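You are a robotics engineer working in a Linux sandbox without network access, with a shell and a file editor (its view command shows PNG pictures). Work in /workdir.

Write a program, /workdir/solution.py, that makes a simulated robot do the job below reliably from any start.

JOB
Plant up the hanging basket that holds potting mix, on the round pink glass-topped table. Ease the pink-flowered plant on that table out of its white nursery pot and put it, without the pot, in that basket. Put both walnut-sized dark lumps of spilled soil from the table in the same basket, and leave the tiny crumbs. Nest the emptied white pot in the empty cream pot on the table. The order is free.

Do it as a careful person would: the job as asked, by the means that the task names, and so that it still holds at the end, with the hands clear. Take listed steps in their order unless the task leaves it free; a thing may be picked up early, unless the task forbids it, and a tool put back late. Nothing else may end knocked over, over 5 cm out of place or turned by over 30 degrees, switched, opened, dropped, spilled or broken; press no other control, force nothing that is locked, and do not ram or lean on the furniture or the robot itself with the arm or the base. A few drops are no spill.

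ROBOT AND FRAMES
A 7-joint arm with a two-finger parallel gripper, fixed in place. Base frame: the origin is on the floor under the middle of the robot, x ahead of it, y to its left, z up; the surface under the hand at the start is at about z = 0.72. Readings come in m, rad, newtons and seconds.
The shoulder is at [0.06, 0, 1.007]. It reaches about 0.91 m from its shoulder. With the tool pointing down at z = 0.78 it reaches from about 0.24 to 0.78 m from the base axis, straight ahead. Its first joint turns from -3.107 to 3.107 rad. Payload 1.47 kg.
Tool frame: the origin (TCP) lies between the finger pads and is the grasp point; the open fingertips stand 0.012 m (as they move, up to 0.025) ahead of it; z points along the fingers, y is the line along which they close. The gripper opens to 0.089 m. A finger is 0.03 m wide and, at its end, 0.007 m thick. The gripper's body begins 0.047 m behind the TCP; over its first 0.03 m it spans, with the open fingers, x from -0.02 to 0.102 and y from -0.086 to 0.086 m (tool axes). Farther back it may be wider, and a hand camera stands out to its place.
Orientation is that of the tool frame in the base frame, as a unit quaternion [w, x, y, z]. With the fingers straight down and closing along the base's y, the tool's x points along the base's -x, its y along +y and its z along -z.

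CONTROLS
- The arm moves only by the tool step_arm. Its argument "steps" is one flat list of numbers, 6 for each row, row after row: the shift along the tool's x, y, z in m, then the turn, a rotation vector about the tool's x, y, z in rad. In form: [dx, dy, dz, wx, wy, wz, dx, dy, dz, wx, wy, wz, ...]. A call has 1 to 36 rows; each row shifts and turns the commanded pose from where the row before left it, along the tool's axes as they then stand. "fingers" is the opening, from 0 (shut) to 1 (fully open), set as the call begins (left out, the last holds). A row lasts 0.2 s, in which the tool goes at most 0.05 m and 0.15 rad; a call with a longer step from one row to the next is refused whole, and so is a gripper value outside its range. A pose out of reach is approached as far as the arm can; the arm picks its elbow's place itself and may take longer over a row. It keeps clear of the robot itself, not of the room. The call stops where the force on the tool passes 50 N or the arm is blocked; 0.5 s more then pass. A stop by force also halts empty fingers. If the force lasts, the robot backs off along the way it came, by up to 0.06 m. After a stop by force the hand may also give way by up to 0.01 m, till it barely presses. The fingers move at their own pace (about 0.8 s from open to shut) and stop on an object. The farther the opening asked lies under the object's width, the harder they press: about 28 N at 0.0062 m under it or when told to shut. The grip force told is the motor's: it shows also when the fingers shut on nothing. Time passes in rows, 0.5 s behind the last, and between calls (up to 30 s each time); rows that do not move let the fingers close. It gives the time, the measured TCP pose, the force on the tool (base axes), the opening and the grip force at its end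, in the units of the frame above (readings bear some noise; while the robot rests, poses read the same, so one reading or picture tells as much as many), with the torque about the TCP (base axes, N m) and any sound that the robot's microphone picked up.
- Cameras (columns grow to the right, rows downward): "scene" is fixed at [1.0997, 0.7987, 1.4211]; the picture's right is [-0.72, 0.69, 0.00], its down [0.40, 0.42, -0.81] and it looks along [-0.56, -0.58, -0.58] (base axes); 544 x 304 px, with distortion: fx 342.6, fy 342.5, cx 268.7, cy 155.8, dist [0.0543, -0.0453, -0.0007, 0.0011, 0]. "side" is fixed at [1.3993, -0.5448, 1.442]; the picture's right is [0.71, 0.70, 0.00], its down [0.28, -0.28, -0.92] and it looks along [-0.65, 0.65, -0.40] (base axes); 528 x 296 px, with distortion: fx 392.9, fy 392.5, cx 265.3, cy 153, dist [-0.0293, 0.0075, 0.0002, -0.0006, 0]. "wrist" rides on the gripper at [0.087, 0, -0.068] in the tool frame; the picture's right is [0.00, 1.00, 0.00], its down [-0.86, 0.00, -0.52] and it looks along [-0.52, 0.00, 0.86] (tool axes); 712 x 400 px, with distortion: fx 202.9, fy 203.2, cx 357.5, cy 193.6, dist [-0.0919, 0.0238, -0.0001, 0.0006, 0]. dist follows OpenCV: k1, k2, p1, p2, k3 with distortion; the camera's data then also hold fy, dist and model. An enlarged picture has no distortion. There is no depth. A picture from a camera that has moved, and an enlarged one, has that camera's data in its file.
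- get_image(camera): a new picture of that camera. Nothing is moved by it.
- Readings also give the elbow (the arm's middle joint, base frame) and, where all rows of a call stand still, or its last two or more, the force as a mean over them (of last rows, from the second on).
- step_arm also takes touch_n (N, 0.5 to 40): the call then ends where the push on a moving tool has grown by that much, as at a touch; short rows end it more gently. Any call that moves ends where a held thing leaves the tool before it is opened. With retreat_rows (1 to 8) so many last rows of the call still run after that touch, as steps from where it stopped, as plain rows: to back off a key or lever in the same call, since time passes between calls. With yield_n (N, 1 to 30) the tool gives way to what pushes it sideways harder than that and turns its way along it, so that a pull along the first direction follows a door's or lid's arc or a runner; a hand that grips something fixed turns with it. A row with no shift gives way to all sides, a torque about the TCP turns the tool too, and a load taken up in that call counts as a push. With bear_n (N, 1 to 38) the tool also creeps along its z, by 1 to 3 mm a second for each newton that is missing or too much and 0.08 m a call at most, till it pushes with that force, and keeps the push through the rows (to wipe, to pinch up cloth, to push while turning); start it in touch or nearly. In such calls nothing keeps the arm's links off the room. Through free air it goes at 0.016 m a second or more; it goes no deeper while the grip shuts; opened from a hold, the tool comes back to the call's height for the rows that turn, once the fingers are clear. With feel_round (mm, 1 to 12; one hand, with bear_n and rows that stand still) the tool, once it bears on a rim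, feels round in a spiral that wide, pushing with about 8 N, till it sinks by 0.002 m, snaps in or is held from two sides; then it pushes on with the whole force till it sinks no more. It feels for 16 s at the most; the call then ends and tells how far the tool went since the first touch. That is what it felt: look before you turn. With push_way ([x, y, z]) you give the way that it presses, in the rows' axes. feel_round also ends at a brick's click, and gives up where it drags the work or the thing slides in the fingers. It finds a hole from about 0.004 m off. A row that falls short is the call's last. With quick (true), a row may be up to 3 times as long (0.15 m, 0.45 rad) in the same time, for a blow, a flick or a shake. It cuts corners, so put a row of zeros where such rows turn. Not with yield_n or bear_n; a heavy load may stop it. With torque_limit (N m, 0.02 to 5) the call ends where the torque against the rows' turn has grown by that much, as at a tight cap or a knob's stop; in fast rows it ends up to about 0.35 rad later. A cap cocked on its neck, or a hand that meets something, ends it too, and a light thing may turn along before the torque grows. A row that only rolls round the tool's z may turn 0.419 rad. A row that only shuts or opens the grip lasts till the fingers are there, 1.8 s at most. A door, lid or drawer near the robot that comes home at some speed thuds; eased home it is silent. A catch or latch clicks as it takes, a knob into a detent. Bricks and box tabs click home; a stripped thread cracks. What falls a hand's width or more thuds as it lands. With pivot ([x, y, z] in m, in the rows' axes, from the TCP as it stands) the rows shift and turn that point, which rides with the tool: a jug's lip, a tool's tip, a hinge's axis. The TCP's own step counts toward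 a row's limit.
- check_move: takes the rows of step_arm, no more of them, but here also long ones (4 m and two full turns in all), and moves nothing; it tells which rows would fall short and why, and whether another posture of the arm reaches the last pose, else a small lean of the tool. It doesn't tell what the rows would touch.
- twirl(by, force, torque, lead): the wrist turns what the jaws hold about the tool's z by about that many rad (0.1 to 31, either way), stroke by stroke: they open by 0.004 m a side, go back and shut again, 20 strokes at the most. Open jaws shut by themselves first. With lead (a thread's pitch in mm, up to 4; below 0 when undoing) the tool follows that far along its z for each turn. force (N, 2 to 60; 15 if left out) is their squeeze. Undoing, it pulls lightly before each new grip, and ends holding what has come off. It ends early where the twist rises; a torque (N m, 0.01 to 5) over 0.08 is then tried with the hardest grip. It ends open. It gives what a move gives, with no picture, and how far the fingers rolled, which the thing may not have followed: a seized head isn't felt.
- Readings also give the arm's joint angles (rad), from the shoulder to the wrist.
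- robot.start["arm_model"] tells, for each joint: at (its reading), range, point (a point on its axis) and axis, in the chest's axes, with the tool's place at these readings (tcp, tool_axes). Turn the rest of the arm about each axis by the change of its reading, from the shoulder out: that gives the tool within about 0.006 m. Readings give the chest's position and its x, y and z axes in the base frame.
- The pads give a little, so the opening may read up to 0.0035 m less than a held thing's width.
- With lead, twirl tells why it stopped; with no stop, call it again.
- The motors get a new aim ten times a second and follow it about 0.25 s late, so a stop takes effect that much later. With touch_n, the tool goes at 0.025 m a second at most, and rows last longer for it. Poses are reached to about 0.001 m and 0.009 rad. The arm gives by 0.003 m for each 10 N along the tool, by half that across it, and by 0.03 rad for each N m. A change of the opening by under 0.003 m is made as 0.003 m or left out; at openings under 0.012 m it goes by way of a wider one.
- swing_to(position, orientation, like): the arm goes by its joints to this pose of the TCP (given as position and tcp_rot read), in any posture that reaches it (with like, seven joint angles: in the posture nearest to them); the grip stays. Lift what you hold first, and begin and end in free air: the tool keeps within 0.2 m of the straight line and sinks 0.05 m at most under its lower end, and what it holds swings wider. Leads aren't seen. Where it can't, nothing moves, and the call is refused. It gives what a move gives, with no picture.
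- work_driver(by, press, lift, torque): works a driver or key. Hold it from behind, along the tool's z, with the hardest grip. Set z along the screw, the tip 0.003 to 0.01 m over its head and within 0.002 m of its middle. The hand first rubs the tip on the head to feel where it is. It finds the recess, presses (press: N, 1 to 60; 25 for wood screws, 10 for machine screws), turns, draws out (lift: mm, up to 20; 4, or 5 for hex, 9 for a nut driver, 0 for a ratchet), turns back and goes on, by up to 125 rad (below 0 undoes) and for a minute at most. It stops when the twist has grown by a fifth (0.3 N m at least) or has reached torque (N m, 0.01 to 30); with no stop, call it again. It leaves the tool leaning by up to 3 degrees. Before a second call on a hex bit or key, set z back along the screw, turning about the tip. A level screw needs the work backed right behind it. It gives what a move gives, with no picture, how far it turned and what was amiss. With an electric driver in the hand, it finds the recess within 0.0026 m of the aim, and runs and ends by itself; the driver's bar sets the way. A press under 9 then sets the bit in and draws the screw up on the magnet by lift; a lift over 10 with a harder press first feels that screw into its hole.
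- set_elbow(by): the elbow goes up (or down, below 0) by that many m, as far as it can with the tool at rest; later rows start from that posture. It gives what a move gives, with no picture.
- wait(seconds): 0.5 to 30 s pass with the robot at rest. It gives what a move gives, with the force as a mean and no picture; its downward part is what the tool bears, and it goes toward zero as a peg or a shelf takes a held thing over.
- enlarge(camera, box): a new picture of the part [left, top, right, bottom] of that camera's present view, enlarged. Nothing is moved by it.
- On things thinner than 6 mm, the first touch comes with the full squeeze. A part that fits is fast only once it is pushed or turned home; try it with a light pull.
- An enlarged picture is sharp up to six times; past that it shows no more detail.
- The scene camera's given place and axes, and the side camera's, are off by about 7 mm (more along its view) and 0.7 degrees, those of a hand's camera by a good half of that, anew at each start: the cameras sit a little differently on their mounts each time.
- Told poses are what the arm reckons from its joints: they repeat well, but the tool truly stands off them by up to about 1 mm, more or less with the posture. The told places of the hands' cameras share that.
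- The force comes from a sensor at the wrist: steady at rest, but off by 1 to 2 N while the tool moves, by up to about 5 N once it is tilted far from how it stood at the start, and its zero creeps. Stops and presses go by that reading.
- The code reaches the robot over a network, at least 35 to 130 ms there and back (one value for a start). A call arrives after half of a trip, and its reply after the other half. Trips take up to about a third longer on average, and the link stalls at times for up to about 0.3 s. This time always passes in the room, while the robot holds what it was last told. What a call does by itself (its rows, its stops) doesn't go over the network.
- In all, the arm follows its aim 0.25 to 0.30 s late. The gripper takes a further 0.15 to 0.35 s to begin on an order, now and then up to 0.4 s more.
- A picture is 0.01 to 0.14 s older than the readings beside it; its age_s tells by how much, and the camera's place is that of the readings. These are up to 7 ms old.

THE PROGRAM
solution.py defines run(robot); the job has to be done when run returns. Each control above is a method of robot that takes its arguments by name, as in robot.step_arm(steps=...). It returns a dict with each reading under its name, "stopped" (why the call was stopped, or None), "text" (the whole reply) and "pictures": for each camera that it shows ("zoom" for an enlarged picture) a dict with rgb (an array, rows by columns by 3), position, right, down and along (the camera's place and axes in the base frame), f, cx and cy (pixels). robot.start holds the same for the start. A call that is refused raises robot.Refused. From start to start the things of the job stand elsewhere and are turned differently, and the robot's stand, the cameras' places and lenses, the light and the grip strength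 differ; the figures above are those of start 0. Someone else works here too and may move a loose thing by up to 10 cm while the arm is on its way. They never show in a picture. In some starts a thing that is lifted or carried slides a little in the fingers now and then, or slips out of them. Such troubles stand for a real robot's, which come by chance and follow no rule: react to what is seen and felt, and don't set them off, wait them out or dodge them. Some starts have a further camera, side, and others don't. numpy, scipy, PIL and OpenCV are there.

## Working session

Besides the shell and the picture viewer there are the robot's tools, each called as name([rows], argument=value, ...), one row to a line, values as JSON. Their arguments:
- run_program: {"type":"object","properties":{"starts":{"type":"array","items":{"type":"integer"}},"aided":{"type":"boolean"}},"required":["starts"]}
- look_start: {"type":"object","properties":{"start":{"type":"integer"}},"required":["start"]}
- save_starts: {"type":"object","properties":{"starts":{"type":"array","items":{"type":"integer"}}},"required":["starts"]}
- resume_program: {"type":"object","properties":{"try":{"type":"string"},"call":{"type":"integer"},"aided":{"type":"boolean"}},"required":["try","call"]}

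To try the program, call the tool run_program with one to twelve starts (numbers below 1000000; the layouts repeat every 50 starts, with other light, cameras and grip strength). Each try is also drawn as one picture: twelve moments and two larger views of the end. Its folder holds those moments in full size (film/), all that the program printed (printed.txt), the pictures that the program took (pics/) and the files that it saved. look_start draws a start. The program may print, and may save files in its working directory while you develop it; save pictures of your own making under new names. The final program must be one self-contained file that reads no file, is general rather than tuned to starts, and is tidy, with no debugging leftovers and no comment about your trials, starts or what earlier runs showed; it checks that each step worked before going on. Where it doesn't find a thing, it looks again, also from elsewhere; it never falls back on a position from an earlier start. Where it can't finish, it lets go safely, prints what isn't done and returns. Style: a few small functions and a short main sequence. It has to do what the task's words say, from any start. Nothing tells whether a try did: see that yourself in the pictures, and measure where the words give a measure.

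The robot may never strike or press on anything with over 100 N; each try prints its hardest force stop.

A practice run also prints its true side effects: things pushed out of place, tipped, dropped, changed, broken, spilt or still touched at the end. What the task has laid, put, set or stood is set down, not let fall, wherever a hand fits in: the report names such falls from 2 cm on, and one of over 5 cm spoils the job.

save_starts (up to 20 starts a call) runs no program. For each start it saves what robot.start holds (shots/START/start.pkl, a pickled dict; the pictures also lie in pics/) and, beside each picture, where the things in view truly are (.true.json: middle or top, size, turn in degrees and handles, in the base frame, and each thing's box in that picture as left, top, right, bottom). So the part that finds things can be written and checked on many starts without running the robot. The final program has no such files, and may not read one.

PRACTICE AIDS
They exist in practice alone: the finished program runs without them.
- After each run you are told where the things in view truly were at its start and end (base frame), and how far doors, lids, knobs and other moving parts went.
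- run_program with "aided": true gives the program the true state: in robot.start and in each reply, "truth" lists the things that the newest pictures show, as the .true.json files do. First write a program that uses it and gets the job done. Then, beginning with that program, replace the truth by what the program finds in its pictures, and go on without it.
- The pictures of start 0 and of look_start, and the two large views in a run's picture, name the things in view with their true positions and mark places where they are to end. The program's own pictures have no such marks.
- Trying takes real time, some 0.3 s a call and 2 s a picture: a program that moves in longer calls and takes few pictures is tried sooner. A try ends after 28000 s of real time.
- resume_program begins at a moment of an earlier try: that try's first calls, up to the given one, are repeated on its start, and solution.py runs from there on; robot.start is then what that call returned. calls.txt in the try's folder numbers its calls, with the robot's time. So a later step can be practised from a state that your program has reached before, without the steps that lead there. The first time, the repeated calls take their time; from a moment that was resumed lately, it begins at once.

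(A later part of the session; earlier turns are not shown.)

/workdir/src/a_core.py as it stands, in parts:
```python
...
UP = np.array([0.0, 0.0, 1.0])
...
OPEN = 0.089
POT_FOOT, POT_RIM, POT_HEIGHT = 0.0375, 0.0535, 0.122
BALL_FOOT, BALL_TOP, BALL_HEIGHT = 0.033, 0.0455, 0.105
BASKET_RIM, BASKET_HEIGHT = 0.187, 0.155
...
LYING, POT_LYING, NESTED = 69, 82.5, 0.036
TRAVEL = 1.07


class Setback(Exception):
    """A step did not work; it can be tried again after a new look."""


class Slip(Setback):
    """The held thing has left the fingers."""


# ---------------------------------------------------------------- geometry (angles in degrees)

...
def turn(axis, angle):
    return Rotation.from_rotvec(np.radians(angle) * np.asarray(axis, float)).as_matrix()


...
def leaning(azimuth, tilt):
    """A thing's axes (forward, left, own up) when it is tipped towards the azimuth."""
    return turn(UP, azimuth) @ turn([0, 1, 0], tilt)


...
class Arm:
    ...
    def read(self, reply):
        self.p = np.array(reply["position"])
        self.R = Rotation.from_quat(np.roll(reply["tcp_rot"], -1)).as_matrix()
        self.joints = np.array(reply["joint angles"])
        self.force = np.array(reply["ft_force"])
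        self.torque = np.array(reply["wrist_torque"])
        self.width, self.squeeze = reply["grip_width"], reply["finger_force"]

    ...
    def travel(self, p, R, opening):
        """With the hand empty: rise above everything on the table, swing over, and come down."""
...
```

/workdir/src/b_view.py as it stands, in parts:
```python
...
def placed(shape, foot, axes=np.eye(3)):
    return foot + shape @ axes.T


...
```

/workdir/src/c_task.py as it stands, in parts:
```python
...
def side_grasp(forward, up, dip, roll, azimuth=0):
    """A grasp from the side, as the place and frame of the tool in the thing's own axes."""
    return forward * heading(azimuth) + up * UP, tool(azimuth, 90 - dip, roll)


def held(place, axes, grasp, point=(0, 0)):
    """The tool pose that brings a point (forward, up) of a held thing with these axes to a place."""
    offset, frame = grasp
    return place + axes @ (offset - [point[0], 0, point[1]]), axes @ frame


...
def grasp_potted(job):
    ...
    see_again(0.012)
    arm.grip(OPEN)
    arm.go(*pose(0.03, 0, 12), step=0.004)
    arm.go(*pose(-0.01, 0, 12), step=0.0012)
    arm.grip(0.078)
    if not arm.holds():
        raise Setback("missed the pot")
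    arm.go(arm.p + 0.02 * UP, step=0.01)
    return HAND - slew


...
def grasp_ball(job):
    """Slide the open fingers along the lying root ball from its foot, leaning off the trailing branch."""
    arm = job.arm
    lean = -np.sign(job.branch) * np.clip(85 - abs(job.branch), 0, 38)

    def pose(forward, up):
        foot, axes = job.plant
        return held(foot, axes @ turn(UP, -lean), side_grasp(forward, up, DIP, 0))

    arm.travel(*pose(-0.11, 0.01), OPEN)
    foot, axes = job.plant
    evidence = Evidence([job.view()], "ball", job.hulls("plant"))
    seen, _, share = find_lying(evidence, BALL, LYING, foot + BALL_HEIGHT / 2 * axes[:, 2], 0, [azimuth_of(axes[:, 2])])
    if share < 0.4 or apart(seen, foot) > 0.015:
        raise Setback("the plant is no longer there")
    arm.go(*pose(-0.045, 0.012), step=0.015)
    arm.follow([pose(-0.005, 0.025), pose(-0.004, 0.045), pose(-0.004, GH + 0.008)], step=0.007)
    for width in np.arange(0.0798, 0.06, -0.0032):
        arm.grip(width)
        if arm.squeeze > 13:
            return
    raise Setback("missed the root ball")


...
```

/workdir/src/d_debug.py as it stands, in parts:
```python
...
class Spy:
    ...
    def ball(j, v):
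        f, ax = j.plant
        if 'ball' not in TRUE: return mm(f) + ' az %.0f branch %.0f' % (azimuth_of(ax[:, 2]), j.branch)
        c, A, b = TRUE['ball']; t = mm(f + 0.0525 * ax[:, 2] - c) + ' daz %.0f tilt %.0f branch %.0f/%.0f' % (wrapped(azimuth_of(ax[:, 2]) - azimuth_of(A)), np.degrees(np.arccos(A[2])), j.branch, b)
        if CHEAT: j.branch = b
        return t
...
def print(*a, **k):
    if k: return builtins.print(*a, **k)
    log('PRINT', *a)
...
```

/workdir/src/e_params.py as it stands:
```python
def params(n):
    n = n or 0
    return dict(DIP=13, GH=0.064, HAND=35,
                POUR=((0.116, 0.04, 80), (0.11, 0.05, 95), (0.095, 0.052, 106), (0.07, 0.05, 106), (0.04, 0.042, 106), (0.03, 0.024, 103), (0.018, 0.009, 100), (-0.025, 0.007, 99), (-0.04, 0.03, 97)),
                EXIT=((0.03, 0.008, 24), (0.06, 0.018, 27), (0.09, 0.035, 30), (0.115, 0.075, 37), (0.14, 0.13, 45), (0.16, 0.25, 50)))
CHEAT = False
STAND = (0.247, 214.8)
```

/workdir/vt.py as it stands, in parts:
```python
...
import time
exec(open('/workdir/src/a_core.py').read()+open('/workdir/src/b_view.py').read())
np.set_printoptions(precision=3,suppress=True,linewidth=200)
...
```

```bash
cd /workdir; cat src/d_debug.py; cat sum.sh f.sh mv.py
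```

```text
LOG = open('log.txt', 'w')
np.set_printoptions(precision=3, suppress=True, linewidth=200)
def log(*a): print(*a, file=LOG, flush=True)
SHORT = {'pink calibrachoa plant': 'pl', 'pink calibrachoa nursery pot': 'pot', 'spare nursery pot': 'cr', 'planted hanging basket': 'bk', 'soil clod': 'cl', 'plant food jar': 'jar', 'plant label': 'lab'}
KEYS = {'stopped', 'text', 'time_s', 'position', 'tcp_rot', 'ft_force', 'wrist_torque', 'grip_width', 'finger_force', 'joint angles', 'elbow', 'chest position', 'chest axes', 'pictures', 'arm_model', 'truth', 'taken'}
class Spy:
    def __init__(s, robot):
        s.robot = robot; s.start = dict(robot.start); s.start.setdefault('arm_model', None); s.last = robot.start; s.Refused = robot.Refused; s.seen = {}; s.n = 0
    def __getattr__(s, name):
        def call(**k):
            r = s.last = getattr(s.robot, name)(**k); s.n += 1; ch = []
            for t in r.get('truth', []):
                if t['name'] in SHORT:
                    key = SHORT[t['name']] + ('%d' % (t['size'][0] * 1000) if t['name'] == 'soil clod' else '')
                    v = np.r_[t['centre'], t['tilt'] / 1000, t['yaw'] / 3000]
                    if key not in s.seen or np.abs(v - s.seen[key]).max() > 0.0025:
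                        s.seen[key] = v; ch.append('%s(%d %d %d t%d y%d)' % (key, *np.round(v[:3] * 1000), t['tilt'], t['yaw']))
            sh = [t for t in r.get('truth', []) if t['name'] == 'pink calibrachoa shoots']
            bent = sorted(int(t['now']) for t in sh if abs(t['now']) > 11)
            if bent: ch.append('sh%s' % bent)
            ch += ['%s=%s' % (k, str(r[k])[:60]) for k in r if k not in KEYS and not k.startswith('joints allow') and 'times' not in k and k != 'mean force' and not k.startswith('stopped')]
            if 'position' in r:
                log(s.n, '(%d %d %d)' % tuple(np.round(np.array(r['position']) * 1000)), 'F%.0f,%.0f,%.0f' % tuple(r['ft_force']), 'w%.1f/%.0f' % (r['grip_width'] * 1000, r['finger_force']), 'j %.1f %.1f %.1f' % tuple(np.array(r['joint angles'])[[0, 2, 6]]), (r['stopped'] or '')[8:44], *[r[k] for k in r if 'sound' in k], *ch)
            elif ch: log(s.n, name, *ch)
            return r
        return call
import pickle, sys, builtins
TRUE = {}
def true_ball(T):
    pl = [t for t in T if t['name'] == 'pink calibrachoa plant']; sh = [t for t in T if t['name'] == 'pink calibrachoa shoots']
    if not pl or len(sh) < 4: return None
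    c = np.array(pl[0]['centre']); ax = [np.array(t['axis']) for t in sh]
    A = unit(max((np.cross(x, y) for x in ax for y in ax), key=np.linalg.norm)); A *= np.sign(A @ (np.array(sh[0]['pivot']) - c))
    t = min(sh, key=lambda t: (np.array(t['centre']) - c) @ A); d = np.array(t['pivot']) - c
    e = unit(np.cross(t['axis'], A)); br = turn(A, 20) @ (e * np.sign(e @ d)); top = unit(UP - A * A[2] + 1e-9)
    return c, A, np.degrees(np.arctan2(br @ np.cross(top, A), br @ top))
def mm(v): return '(%s)' % ' '.join('%.0f' % (x * 1000) for x in v)
def instrument():
    view = Job.view
    def view2(job):
        v = view(job); r = job.robot.last; job.count = getattr(job, 'count', 0) + 1; T = r.get('truth', [])
        for n in {t['name'] for t in T}: TRUE[n] = [t for t in T if t['name'] == n]
        if true_ball(T): TRUE['ball'] = true_ball(T)
        who = sys._getframe(1).f_code.co_name
        if who == 'look': who = getattr(sys._getframe(1).f_locals['see'], '__name__', 'x').strip('<>')
        pickle.dump(dict(tag=who, pic=r['pictures']['wrist'], truth=T, p=job.arm.p, R=job.arm.R, width=job.arm.width, mounting=job.mounting.copy(), table=job.table, basket=job.basket, pots=dict(job.pots), plant=job.plant), open('snap%02d_%s.pkl' % (job.count, who), 'wb'))
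        return v
    Job.view = view2
    def err(name, p): return mm(min((p[:2] - t['centre'][:2] for t in TRUE[name]), key=np.linalg.norm)) if name in TRUE else mm(p)
    POTS = dict(white='pink calibrachoa nursery pot', cream='spare nursery pot')
    shares = []
    for fn in ('find_upright', 'find_lying', 'find_table'):
        def wrap(f):
            def g(*a, **k):
                r = f(*a, **k); shares.append('%.2f' % r[-1]); return r
            return g
        globals()[fn] = wrap(globals()[fn])
    def told(name, text):
        f = getattr(Job, name)
        def g(job, *a, **k):
            r = f(job, *a, **k)
            try: t = text(job, *a)
            except Exception as e: t = ''
            log('SEE', name[4:], 'ok' if r else 'NO', t, *shares); shares.clear(); return r
        g.__name__ = name; setattr(Job, name, g)
    told('see_table', lambda j, v: 'T' + mm(j.table[:2]) + ' B' + err('planted hanging basket', j.basket) + ' ahead %.0f' % j.ahead)
    told('see_mounting', lambda j, v: mm(j.mounting[:2]))
    told('see_pot', lambda j, v, n, *a: n + err(POTS[n], j.pots[n]))
    told('see_clods', lambda j, v: ' '.join(err('soil clod', c) for c in j.clods))
    def ball(j, v):
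        f, ax = j.plant
        if 'ball' not in TRUE: return mm(f) + ' az %.0f branch %.0f' % (azimuth_of(ax[:, 2]), j.branch)
        c, A, b = TRUE['ball']; t = mm(f + 0.0525 * ax[:, 2] - c) + ' daz %.0f tilt %.0f branch %.0f/%.0f' % (wrapped(azimuth_of(ax[:, 2]) - azimuth_of(A)), np.degrees(np.arccos(A[2])), j.branch, b)
        if CHEAT: j.branch = b
        return t
    told('see_pots', lambda j, v: ('FALLEN ' if j.fallen else '') + err(POTS['white'], j.pots['white']))
    told('see_ball', ball); told('see_planted', lambda j, v: '')
    for fn in PHASES:
        def wrap(f, fn=fn):
            def g(*a, **k):
                log('PHASE', fn); return f(*a, **k)
            g.__name__ = fn; return g
        if fn in globals(): globals()[fn] = wrap(globals()[fn])
    cw = clod_outline
    def cw2(v, c):
        e, a = cw(v, c); t = min(TRUE.get('soil clod', [dict(centre=c, yaw=0, size=[0], tilt=0)]), key=lambda t: apart(t['centre'], c))
        pickle.dump(dict(zoom=SPY.last['pictures']['zoom'], clod=c, truth=t), open('zoom%03d.pkl' % SPY.n, 'wb'))
        log('SEE cl%.0f %.0fx%.0f a%.0f%s' % (t['size'][0] * 1000, *(1000 * e), wrapped(2 * (a - t['yaw'])) / 2, ' t%d' % t['tilt'] if t['tilt'] > 9 else '')); return e, a
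    globals()['clod_outline'] = cw2
    bw = best_way
    def bw2(arm, ways, width, obstacles, *a):
        poses = bw(arm, ways, width, obstacles, *a); g = clearance(poses, width, obstacles)
        log('SEE' if g < 0.005 else 'way', 'gap %.0f' % (g * 1000), sys._getframe(1).f_code.co_name); return poses
    globals()['best_way'] = bw2
    grip = Arm.grip
    def grip2(arm, w):
        grip(arm, w); who = sys._getframe(1).f_code.co_name
        if who in ('close_on_clod', 'grasp_ball') and (arm.squeeze > 0.7 or SPY.last['stopped']): log('SEE g%.1f:%.1f/%.0f%s' % (w * 1000, arm.width * 1000, arm.squeeze, 'L' if SPY.last['stopped'] else ''))
    Arm.grip = grip2
PHASES = ('grasp_clod', 'carry_clod', 'grasp_potted', 'pour', 'stand_pot', 'right_pot', 'pinch_pot', 'grasp_ball', 'carry_plant', 'bed_in', 'leave_plant', 'stand_clear', 'pick_up_fallen')
def print(*a, **k):
    if k: return builtins.print(*a, **k)
    log('PRINT', *a)
def run(robot):
    global NO
    NO = STARTS.get((round(robot.start['position'][0], 3), round(robot.start['position'][1], 3)))
    globals().update(params(NO)); log('START', NO, list(robot.start['pictures'])); instrument()
    global SPY; SPY = Spy(robot)
    try: globals().get('probe', main)(SPY)
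    except Exception as e:
        import traceback; log('EXC', traceback.format_exc()[-700:]); builtins.print('EXC', repr(e)[:90])
    if 'ball' in TRUE: log('END tilt %.0f' % np.degrees(np.arccos(TRUE['ball'][1][2])), np.round(TRUE['ball'][1], 2))
STARTS= {(0.338, 0.413): 0, (0.377, 0.272): 1, (0.359, -0.105): 2, (0.373, 0.01): 3, (0.213, 0.411): 4, (0.387, 0.055): 5, (0.391, -0.043): 6, (0.364, 0.018): 7, (0.366, 0.139): 8, (0.294, 0.126): 9, (0.291, 0.36): 10, (0.336, 0.415): 11, (0.44, 0.185): 12, (0.335, 0.143): 13, (0.417, 0.25): 14, (0.354, -0.101): 15, (0.39, -0.028): 16, (0.38, -0.043): 17, (0.361, 0.152): 18, (0.383, -0.08): 19, (0.397, 0.253): 20, (0.303, 0.103): 21, (0.381, 0.075): 22, (0.313, 0.215): 23, (0.185, 0.307): 24, (0.374, 0.273): 25, (0.394, 0.033): 26, (0.346, 0.406): 27, (0.251, 0.441): 28, (0.388, 0.005): 29, (0.368, 0.31): 30, (0.188, 0.413): 31, (0.352, 0.267): 32, (0.377, 0.105): 33, (0.377, 0.378): 34, (0.383, -0.083): 35, (0.216, 0.423): 36, (0.12, 0.447): 37, (0.384, 0.079): 38, (0.372, 0.121): 39, (0.22, 0.411): 40, (0.474, 0.246): 41, (0.249, 0.333): 42, (0.438, 0.176): 43, (0.344, 0.246): 44, (0.356, 0.398): 45, (0.409, 0.051): 46, (0.383, -0.021): 47, (0.36, 0.155): 48, (0.372, 0.275): 49}
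ST0={'arm_model': {'at': [0.97564, 0.08762, 0.00279, 1.50901, -0.00105, 1.54601, -2.16386], 'range': [[-3.05433, 3.05433], [-2.02458, 2.05949], [-3.05433, 3.05433], [-0.05236, 3.15905], [-3.05433, 3.05433], [-1.65806, 3.10669], [-3.05433, 3.05433]], 'point': [[0.06, 0.0, 0.0], [0.06, 0.0, 0.0], [0.0744, 0.0212, 0.2919], [0.1036, 0.0646, 0.2873], [0.2959, 0.3503, 0.3559], [0.2959, 0.3503, 0.3559], [0.3383, 0.4132, 0.2589]], 'axis': [[0.0, 0.0, 1.0], [-0.8281, 0.5606, 0.0], [0.049, 0.0724, 0.9962], [-0.8296, 0.5583, 0.0002], [0.5582, 0.8293, -0.0258], [-0.8296, 0.5583, -0.0008], [0.0002, -0.0012, -1.0]], 'slides': [False, False, False, False, False, False, False], 'tcp': [0.3383, 0.413, 0.1091], 'tool_axes': [[-1.0, -0.0006, -0.0002], [-0.0006, 1.0, -0.0012], [0.0002, -0.0012, -1.0]]}, 'chest position': [-0.0001, -0.0, 1.0069], 'position': [0.3382, 0.4131, 1.116], 'tcp_rot': [0.0, -0.001, 1.0, -0.001]}

_K = Kinematics
def Kinematics(start): return _K(start if start['time_s'] == 0 else ST0)
#!/bin/bash
# sum.sh RUNPREFIX : one block per start
for d in $(ls -dv /workdir/runs/$1*); do echo -n "${d##*_start}: "; grep -h "^\(${2:-SEE\|PRINT\|EXC\|END}\)" $d/log.txt | grep -v "^SEE \(pot ok\|table ok\|clods\)" | sed 's/^SEE //; s/ ok / /; s/^pot //; s/^PRINT [a-z_]*: /!/' | cut -c1-110 | paste -sd'|' ; done
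f () { sed -n "/$2/,/$3/p" runs/$1/log.txt | grep -v "^SEE \(pot\|clods\)\|^[0-9]* get_image$" | sed 's/ in row [0-9]*: the force on the tool cha.\?/ TOUCH/; s/ in row \([0-9]*\): the held thing left the t[o]*/ LEFT\1/; s/ j -\?[0-9.]* -\?[0-9.]* -\?[0-9.]*//' | cut -c1-${5:-120} | head -${4:-40}; }
import glob,re,sys,numpy as np
for d in sorted(glob.glob('runs/'+(sys.argv[1] if len(sys.argv)>1 else '[01][089]*')+'*')):
    try: L=open(d+'/log.txt').read().split('\n')
    except: continue
    pos={}; phase=''; out=[]; k=0; last=None
    for l in L:
        if l.startswith('PHASE'): phase=l[6:]; k+=1
        m=re.match(r'\d+ \((-?\d+) (-?\d+) (\d+)\).* w([\d.]+)/(\d+)',l)
        if m: last=(np.array(m.groups()[:3],float),int(m.group(5)),float(m.group(4)))
        for n,x,y,z in re.findall(r'(\w+)\((-?\d+) (-?\d+) (-?\d+) t',l):
            p=np.array([x,y,z],float)
            if n in pos and last and np.linalg.norm((p-pos[n])[:2])>18 and abs(p[2]-pos[n][2])<3 and (last[1]<2 or last[2]<1) and phase in('','grasp_clod','grasp_potted','pinch_pot','grasp_ball','carry_clod','stand_pot'):
                out.append('%s#%d call %s %s by %.0f hand %.0f'%(phase,k,l.split()[0],n,np.linalg.norm(p-pos[n]),np.linalg.norm(last[0]-pos[n])))
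            pos[n]=p
    if out: print(d[5:],out[:3])
```

```bash
cd /workdir; cp -r src src_ctx13
python3 - <<'E'
import re
a=open('src/a_core.py').read()
a=a.replace('''TRAVEL = 1.07
''','''TRAVEL = 1.07

# Where the emptied pot is stood: distance from the table's middle, angle from the basket.
STAND = (0.247, 214.8)
# The pot's mouth while it is drawn off the root ball: along the table, over it, and the pot's tilt.
POUR = ((0.116, 0.04, 80), (0.11, 0.05, 95), (0.095, 0.052, 106), (0.07, 0.05, 106), (0.04, 0.042, 106),
        (0.03, 0.024, 103), (0.018, 0.009, 100), (-0.025, 0.007, 99), (-0.04, 0.03, 97))
# The hand on its way out of the basket: back, up, and the dip of the fingers.
EXIT = ((0.03, 0.008, 24), (0.06, 0.018, 27), (0.09, 0.035, 30), (0.115, 0.075, 37), (0.14, 0.13, 45), (0.16, 0.25, 50))
# How far the hand is round the pot from the top while tipping it; its height and dip on the root ball.
POUR_SIDE, BALL_GRIP, BALL_DIP = 35, 0.064, 13
''')
open('src/a_core.py','w').write(a)
c=open('src/c_task.py').read()
c=c.replace('HAND - slew','POUR_SIDE - slew').replace('GH','BALL_GRIP').replace('POT_HEIBALL_GRIPT','POT_HEIGHT').replace('BALL_HEIBALL_GRIPT','BALL_HEIGHT').replace(', DIP,',', BALL_DIP,')
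open('src/c_task.py','w').write(c)
E
grep -n "BALL_GRIP\|BALL_DIP\|POUR_SIDE\|HEIGHT" src/c_task.py | cut -c1-140
for s in 49 50 51 52 53 54 55 56; do echo "== $s"; grep -h "SEE ball\|END" runs/113_start$s/log.txt | cut -c1-100; done
```

```text
28:                  for ring in ((0.046, 0, 0.07), (POT_RIM, 0.07, POT_HEIGHT + foot[2] - TABLE))]
319:    return POUR_SIDE - slew
335:        arm.go(*held(mouth, leaning(azimuth, tilt + steeper), grasp, (POT_RIM, POT_HEIGHT)), step=0.004, sweep=0.04)
411:    return foot + (POT_RIM - 0.0025) * heading(side) + (POT_HEIGHT - 0.002 + rise) * UP, R
510:        return held(foot, axes @ turn(UP, -lean), side_grasp(forward, up, BALL_DIP, 0))
515:    seen, _, share = find_lying(evidence, BALL, LYING, foot + BALL_HEIGHT / 2 * axes[:, 2], 0, [azimuth_of(axes[:, 2])])
519:    arm.follow([pose(-0.005, 0.025), pose(-0.004, 0.045), pose(-0.004, BALL_GRIP + 0.008)], step=0.007)
531:    return held(at_height(job.basket + reach * forward, z), axes, side_grasp(-0.004, BALL_GRIP, BALL_DIP, 0))
== 49
SEE ball ok (3 -2 1) daz 1 tilt 68 branch 40/28 0.80
END tilt 12 [0.11 0.18 0.98]
== 50
SEE ball ok (1 -0 0) daz 2 tilt 67 branch 110/30 0.83
SEE ball ok (2 -1 0) daz 0 tilt 67 branch 45/30 0.74
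END tilt 10 [0.08 0.16 0.98]
== 51
SEE ball ok (1 -0 1) daz 1 tilt 68 branch 35/25 0.81
END tilt 32 [0.4  0.35 0.85]
== 52
SEE ball ok (-0 2 1) daz -0 tilt 69 branch 35/27 0.72
END tilt 5 [-0.04  0.08  1.  ]
== 53
SEE ball ok (1 -3 1) daz 0 tilt 70 branch 30/22 0.77
SEE ball ok (0 -2 1) daz 1 tilt 70 branch 35/22 0.63
END tilt 33 [0.33 0.44 0.84]
== 54
SEE ball ok (-1 -1 1) daz -0 tilt 69 branch 35/29 0.82
END tilt 3 [-0.06 -0.02  1.  ]
== 55
SEE ball ok (0 -2 0) daz -1 tilt 68 branch 35/30 0.78
END tilt 10 [-0.02  0.18  0.98]
== 56
SEE ball ok (2 -0 0) daz 1 tilt 68 branch 35/31 0.81
END tilt 7 [-0.01  0.13  0.99]
```

```bash
cd /workdir; . ./f.sh; f 113_start51 "PHASE grasp_ball" "END" 60 150; echo; f 113_start52 "PHASE grasp_ball" "END" 60 150
```

```text
PHASE grasp_ball
178 (395 118 1070) F0,0,-0 w88.8/0 
179 (394 119 836) F0,0,-0 w88.8/0 
180 (395 119 837) F0,0,-0 w88.8/0 
182 (386 163 790) F0,0,-0 w88.8/0 
183 (422 224 781) F-1,-1,-1 w88.8/0  sh[-23, -11]
184 (423 224 781) F-0,-0,-0 w84.8/21  sh[-23, -12]
SEE g79.8:84.8/21
PHASE carry_plant
185 (384 193 876) F1,-0,-4 w84.8/21  pl(383 196 858 t9 y-54) sh[-17]
186 (692 596 970) F1,-0,-4 w84.0/20  pl(690 597 953 t17 y-67) cl41(571 479 809 t14 y58) sh[-14]
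187 (687 597 914) F1,0,-4 w84.0/20  pl(686 596 897 t18 y-68) sh[-13]
PHASE bed_in
188 (687 597 914) F1,0,-4 w84.0/20  sh[-13]
189 (686 598 896) F0,-0,-2 w84.0/20 TOUCH pl(686 596 879 t19 y-68) sh[-12]
190 (686 595 891) F1,-1,-3 w84.0/19  pl(684 593 875 t21 y-68)
191 (684 594 886) F0,-1,-2 w84.0/19  pl(683 591 870 t22 y-68) sh[-12]
192 (684 592 880) F0,-1,-3 w84.0/20  pl(682 589 864 t22 y-68) sh[-15]
193 (684 591 877) F0,-0,-1 w84.0/19  pl(682 588 860 t22 y-68) sh[-19]
194 (682 588 871) F1,0,-1 w84.0/20  pl(680 585 855 t22 y-68) sh[-21]
195 (681 587 866) F2,-0,1 w84.0/20  pl(679 584 850 t23 y-67) sh[-24]
196 (681 585 862) F2,-0,2 w84.0/20  pl(678 582 846 t24 y-68) sh[-28]
197 (681 585 861) F1,-0,2 w84.0/20  sh[-28]
198 (681 585 861) F2,-0,2 w84.0/20  sh[-28]
PHASE leave_plant
199 (681 584 861) F2,-1,-0 w88.8/0  pl(678 581 849 t22 y-68) sh[-20]
200 (681 584 864) F2,-1,0 w88.8/0  pl(678 584 849 t24 y-61) sh[-20]
201 (654 441 1023) F1,0,-0 w88.8/0  pl(694 579 846 t32 y-60)
202 (651 426 1110) F1,0,-0 w88.8/0 
203 (573 328 1070) F0,0,0 w88.8/0 
204 (572 328 1070) F1,0,0 w88.8/0 
205 (572 328 1070) F1,0,0 w88.8/0 
207 (474 460 1071) F0,-0,0 w88.8/0 
208 (474 459 1070) F0,0,0 w88.8/0 
209 (474 459 1070) F0,0,0 w88.8/0 
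SEE planted ok  0.83 0.33
END tilt 32 [0.4  0.35 0.85]

PHASE grasp_ball
199 (432 -24 1070) F0,0,-0 w88.8/0 
200 (431 -25 836) F-0,0,-1 w88.8/0 
201 (432 -25 837) F0,0,-0 w88.8/0 
203 (416 18 790) F0,0,-0 w88.8/0 
204 (445 85 781) F0,-0,-1 w88.8/0  pl(436 80 770 t69 y-44) sh[-19, -11]
205 (445 84 781) F0,0,-0 w83.7/18  sh[-17, -11]
SEE g79.8:83.7/18
PHASE carry_plant
206 (411 49 877) F0,0,-4 w83.7/18  pl(411 58 862 t5 y-46) cl49(604 410 800 t20 y148) sh[-15]
207 (742 481 968) F0,-0,-4 w83.7/18  pl(744 487 953 t12 y-73) sh[-14]
208 (737 482 913) F0,0,-4 w83.7/18  pl(741 488 899 t13 y-74) sh[-14]
PHASE bed_in
209 (736 483 913) F0,0,-4 w83.7/19  sh[-14]
210 (736 483 892) F0,0,-2 w83.7/18 TOUCH pl(739 488 878 t15 y-74) sh[-12]
211 (736 480 888) F0,-0,-2 w83.2/18  pl(739 485 874 t15 y-74) sh[-12]
212 (734 480 883) F1,0,-1 w83.2/19  pl(737 484 869 t15 y-74) sh[-13]
213 (734 478 878) F0,0,1 w83.2/18  pl(737 482 863 t15 y-74) sh[-16]
214 (733 475 873) F1,-2,2 w83.2/19  pl(736 480 858 t15 y-74) sh[-19]
215 (731 475 869) F1,-1,3 w83.2/19  pl(734 479 854 t15 y-74) sh[-22]
216 (731 474 865) F0,-1,5 w83.2/19  pl(734 478 850 t15 y-74) sh[-24]
217 (730 472 860) F1,-0,7 w83.2/19  pl(733 476 845 t15 y-74) sh[-27]
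218 (730 471 858) F2,-1,8 w83.2/19  sh[-27]
219 (729 471 857) F1,-1,7 w83.2/18  sh[-28]
PHASE leave_plant
220 (729 471 860) F1,-0,-0 w88.8/0  pl(731 472 850 t10 y-73) sh[-15]
221 (728 471 853) F-0,1,1 w88.8/0 
222 (683 333 1022) F0,0,-0 w88.8/0  pl(729 468 850 t6 y-69)
223 (679 319 1109) F0,0,-0 w88.8/0 
224 (614 243 1070) F1,-0,0 w88.8/0 
225 (613 244 1070) F0,0,-0 w88.8/0 
226 (613 244 1070) F0,0,-0 w88.8/0 
228 (531 392 1070) F0,0,-0 w88.8/0 
229 (531 392 1069) F0,0,-0 w88.8/0 
230 (531 392 1069) F0,0,-0 w88.8/0 
SEE planted ok  0.88 0.43
232 (654 87 1070) F0,0,-0 w88.8/0 
233 (654 89 1070) F0,0,-0 w88.8/0 
234 (654 89 1070) F0,0,-0 w88.8/0 
236 (660 14 1070) F1,0,-0 w88.8/0 
237 (659 15 1070) F0,0,-0 w88.8/0 
238 (659 14 1070) F1,0,-0 w88.8/0 
PHASE pinch_pot
way gap 112 pinch_pot
240 (652 40 1070) F1,0,0 w88.8/0 
241 (652 41 1036) F0,0,0 w32.4/0  cl41(600 373 809 t67 y-170)
242 (653 40 902) F1,-0,-0 w32.4/0 
243 (652 41 901) F0,0,-0 w32.4/0 
245 (653 41 876) F1,1,-0 w32.4/0 
246 (653 41 876) F1,1,-0 w12.4/0 
247 (653 41 876) F1,1,0 w6.5/27  cr(703 54 781 t0 y141)
248 (508 74 881) F0,0,-1 w6.5/28  pot(556 87 822 t0 y171) cr(557 87 781 t0 y140)
249 (508 74 876) F1,0,0 w6.5/28 TOUCH pot(557 87 817 t0 y171)
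250 (508 74 876) F1,0,-0 w20.0/0 
251 (496 71 976) F0,0,0 w20.0/0 
252 (497 71 1069) F1,0,-1 w20.0/0 
253 (558 48 1070) F1,0,-1 w20.0/0 
254 (557 48 1070) F0,0,-0 w88.8/0 
255 (557 48 1070) F0,0,-0 w88.8/0 
257 (545 126 1070) F1,0,-0 w88.8/0 
```

```bash
cd /workdir; cat tk.py | head -70; python3 - <<'E'
exec(open('src/a_core.py').read()); exec(open('src/b_view.py').read()); exec(open('src/c_task.py').read())
axes=leaning(0,69); foot=np.array([0,0,0.035*np.sin(np.radians(69))])
fing=np.array([(x,y,z) for x in(-.015,.015) for y in (-.0515,.0515) for z in (0.012,)]+[(x,y,-0.03) for x in(-.015,.015) for y in (-.075,.075)]+[(x,y,-0.047) for x in(-.02,.102) for y in (-.086,.086)][:2])
for f,u in ((-0.045,0.012),(-0.005,0.025),(-0.004,0.045),(-0.004,0.072)):
    print(f,u,[ '%d:%.0f'%(l,1000*placed(fing,*held(foot,axes@turn(UP,-l),side_grasp(f,u,13,0)))[:,2].min()) for l in (30,38,42,46,50,55)])
E
```

```text
from vt import *
import sys
exec(open('/workdir/src/c_task.py').read()+open('/workdir/src/e_params.py').read()); globals().update(params(0))
class FA:
    squeeze=20; width=0.085; aim=0.078; force=np.zeros(3)
    def __init__(s,K): s.kinematics=K; s.rec=[]; s.q=None; s.p=None; s.R=None
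    def to(s,p,R,fresh=False):
        K=s.kinematics
        if fresh or s.q is None: s.q,e=K.posture(p,R)
        else:
            for t in np.linspace(0,1,5)[1:]:
                Rm=Slerp([0,1],Rotation.from_matrix([s.R,R]))(t).as_matrix(); s.q,e=K.solve(s.q,s.p+t*(p-s.p),Rm,8)
        s.p,s.R=np.array(p),R; f=sys._getframe(2); f=f.f_back if f.f_code.co_name in('go','lower') else f
        s.rec.append((f.f_code.co_name,e,s.q.copy()))
    def travel(s,p,R,w): s.to(above(p),Arm.aloft(s,p,R),True); s.to(p,R)
    def follow(s,P,**k):
        for p,R in P: s.to(p,R)
    def go(s,p,R=None,**k): s.follow([(p,s.R if R is None else R)])
    def lower(s,z,f): s.go(at_height(s.p,z)); return False
    def grip(s,w): pass
    def holds(s): return True
    def rest(s): pass
    def load(s): s.n=getattr(s,'n',9)-3; return s.n
def make(n):
    L=layout(n); job=Job.__new__(Job); job.arm=FA(Kinematics(pickle.load(open('shots/%d/start.pkl'%n,'rb'))))
    job.table,job.basket=L['T'],L['B']; job.ahead=azimuth_of(L['B']-L['T']); job.lane=azimuth_of(L['B'])+28; job.pots=dict(white=L['P'],cream=L['C']); job.plant=(L['P'],np.eye(3)); job.clods=[]
    job.view=lambda:None; job.see_pot=lambda *a:True; job.find=lambda *a:True; return job
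def report(job,tag):
    out={}
    for n,e,q in job.arm.rec: out.setdefault(n,[]).append(np.r_[e,q])
    print(tag,*['%s e%.0f j4 %.2f|'%(n[:9],np.max(v,0)[0]*1e3,np.min(v,0)[4]) for n,v in out.items()])
def dry(n):
    job=make(n); unpot(job); job.plant=(job.spot(0.25,183)+0.03*UP,leaning(job.ahead+8,LYING)); job.branch=35
    globals()['Evidence']=lambda *a:None; globals()['find_lying']=lambda *a:(job.plant[0],0,1); job.hulls=lambda *a:0
    grasp_ball(job); carry_plant(job); bed_in(job); leave_plant(job); report(job,n)
if __name__=='__main__':
    seen=set()
    sl=slew_to_reach
    def slew_to_reach(*a): r=sl(*a); print(r,end=' '); return r
    for n in range(50):
        k=tuple(np.round(layout(n)['T'][:2],2))
        if k not in seen: seen.add(k); print(np.array(k),end=' '); dry(n)
-0.045 0.012 ['30:36', '38:28', '42:24', '46:20', '50:16', '55:11']
-0.005 0.025 ['30:9', '38:3', '42:1', '46:-1', '50:-3', '55:-6']
-0.004 0.045 ['30:15', '38:10', '42:7', '46:5', '50:3', '55:1']
-0.004 0.072 ['30:25', '38:19', '42:17', '46:15', '50:13', '55:11']
```

```bash
cd /workdir; python3 - <<'E'
c=open('src/c_task.py').read()
old=c[c.index("    lean = -np.sign(job.branch)"):c.index("    arm.travel(*pose(-0.11, 0.01), OPEN)")]
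new='''
    def pose(forward, up, most=38):
        foot, axes = job.plant
        lean = np.sign(job.branch) * np.clip(83 - abs(job.branch), 0, most)
        return held(foot, axes @ turn(UP, lean), side_grasp(forward, up, BALL_DIP, 0))

'''
c=c.replace(old,new).replace("pose(-0.004, 0.045), pose(-0.004, BALL_GRIP + 0.008)]","pose(-0.004, 0.045, 42), pose(-0.004, BALL_GRIP + 0.008, 48)]")
open('src/c_task.py','w').write(c)
d=open('src/d_debug.py').read()
d=d.replace("globals().update(params(NO)); ","").replace("        if CHEAT: j.branch = b\n","")
open('src/d_debug.py','w').write(d)
t=open('tk.py').read().replace("+open('/workdir/src/e_params.py').read()); globals().update(params(0))",")")
open('tk.py','w').write(t)
E
sed -n '/^def grasp_ball/,/^def planting/p' src/c_task.py; ./b.sh a_core.py b_view.py c_task.py d_debug.py; python3 tk.py | cut -c1-260 | awk '{print}' | sed 's/.*grasp_bal/grasp_bal/' | head -40
```

```text
def grasp_ball(job):
    """Slide the open fingers along the lying root ball from its foot, leaning off the trailing branch."""
    arm = job.arm

    def pose(forward, up, most=38):
        foot, axes = job.plant
        lean = np.sign(job.branch) * np.clip(83 - abs(job.branch), 0, most)
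        return held(foot, axes @ turn(UP, lean), side_grasp(forward, up, BALL_DIP, 0))

    arm.travel(*pose(-0.11, 0.01), OPEN)
    foot, axes = job.plant
    evidence = Evidence([job.view()], "ball", job.hulls("plant"))
    seen, _, share = find_lying(evidence, BALL, LYING, foot + BALL_HEIGHT / 2 * axes[:, 2], 0, [azimuth_of(axes[:, 2])])
    if share < 0.4 or apart(seen, foot) > 0.015:
        raise Setback("the plant is no longer there")
    arm.go(*pose(-0.045, 0.012), step=0.015)
    arm.follow([pose(-0.005, 0.025), pose(-0.004, 0.045, 42), pose(-0.004, BALL_GRIP + 0.008, 48)], step=0.007)
    for width in np.arange(0.0798, 0.06, -0.0032):
        arm.grip(width)
        if arm.squeeze > 13:
            return
    raise Setback("missed the root ball")


def planting_pose(job, reach, z, left=7):
grasp_bal e0 j4 1.25| carry_pla e0 j4 1.10| bed_in e0 j4 1.07| leave_pla e0 j4 1.03|
grasp_bal e0 j4 1.52| carry_pla e0 j4 0.86| bed_in e0 j4 0.80| leave_pla e0 j4 0.78|
grasp_bal e0 j4 1.68| carry_pla e0 j4 1.20| bed_in e0 j4 1.17| leave_pla e0 j4 1.16|
grasp_bal e0 j4 1.48| carry_pla e0 j4 1.16| bed_in e0 j4 1.13| leave_pla e0 j4 1.11|
grasp_bal e0 j4 1.33| carry_pla e0 j4 0.78| bed_in e0 j4 0.72| leave_pla e0 j4 0.73|
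grasp_bal e0 j4 1.05| carry_pla e0 j4 0.66| bed_in e0 j4 0.60| leave_pla e0 j4 0.59|
grasp_bal e0 j4 1.32| carry_pla e0 j4 0.97| bed_in e0 j4 0.92| leave_pla e0 j4 0.90|
```

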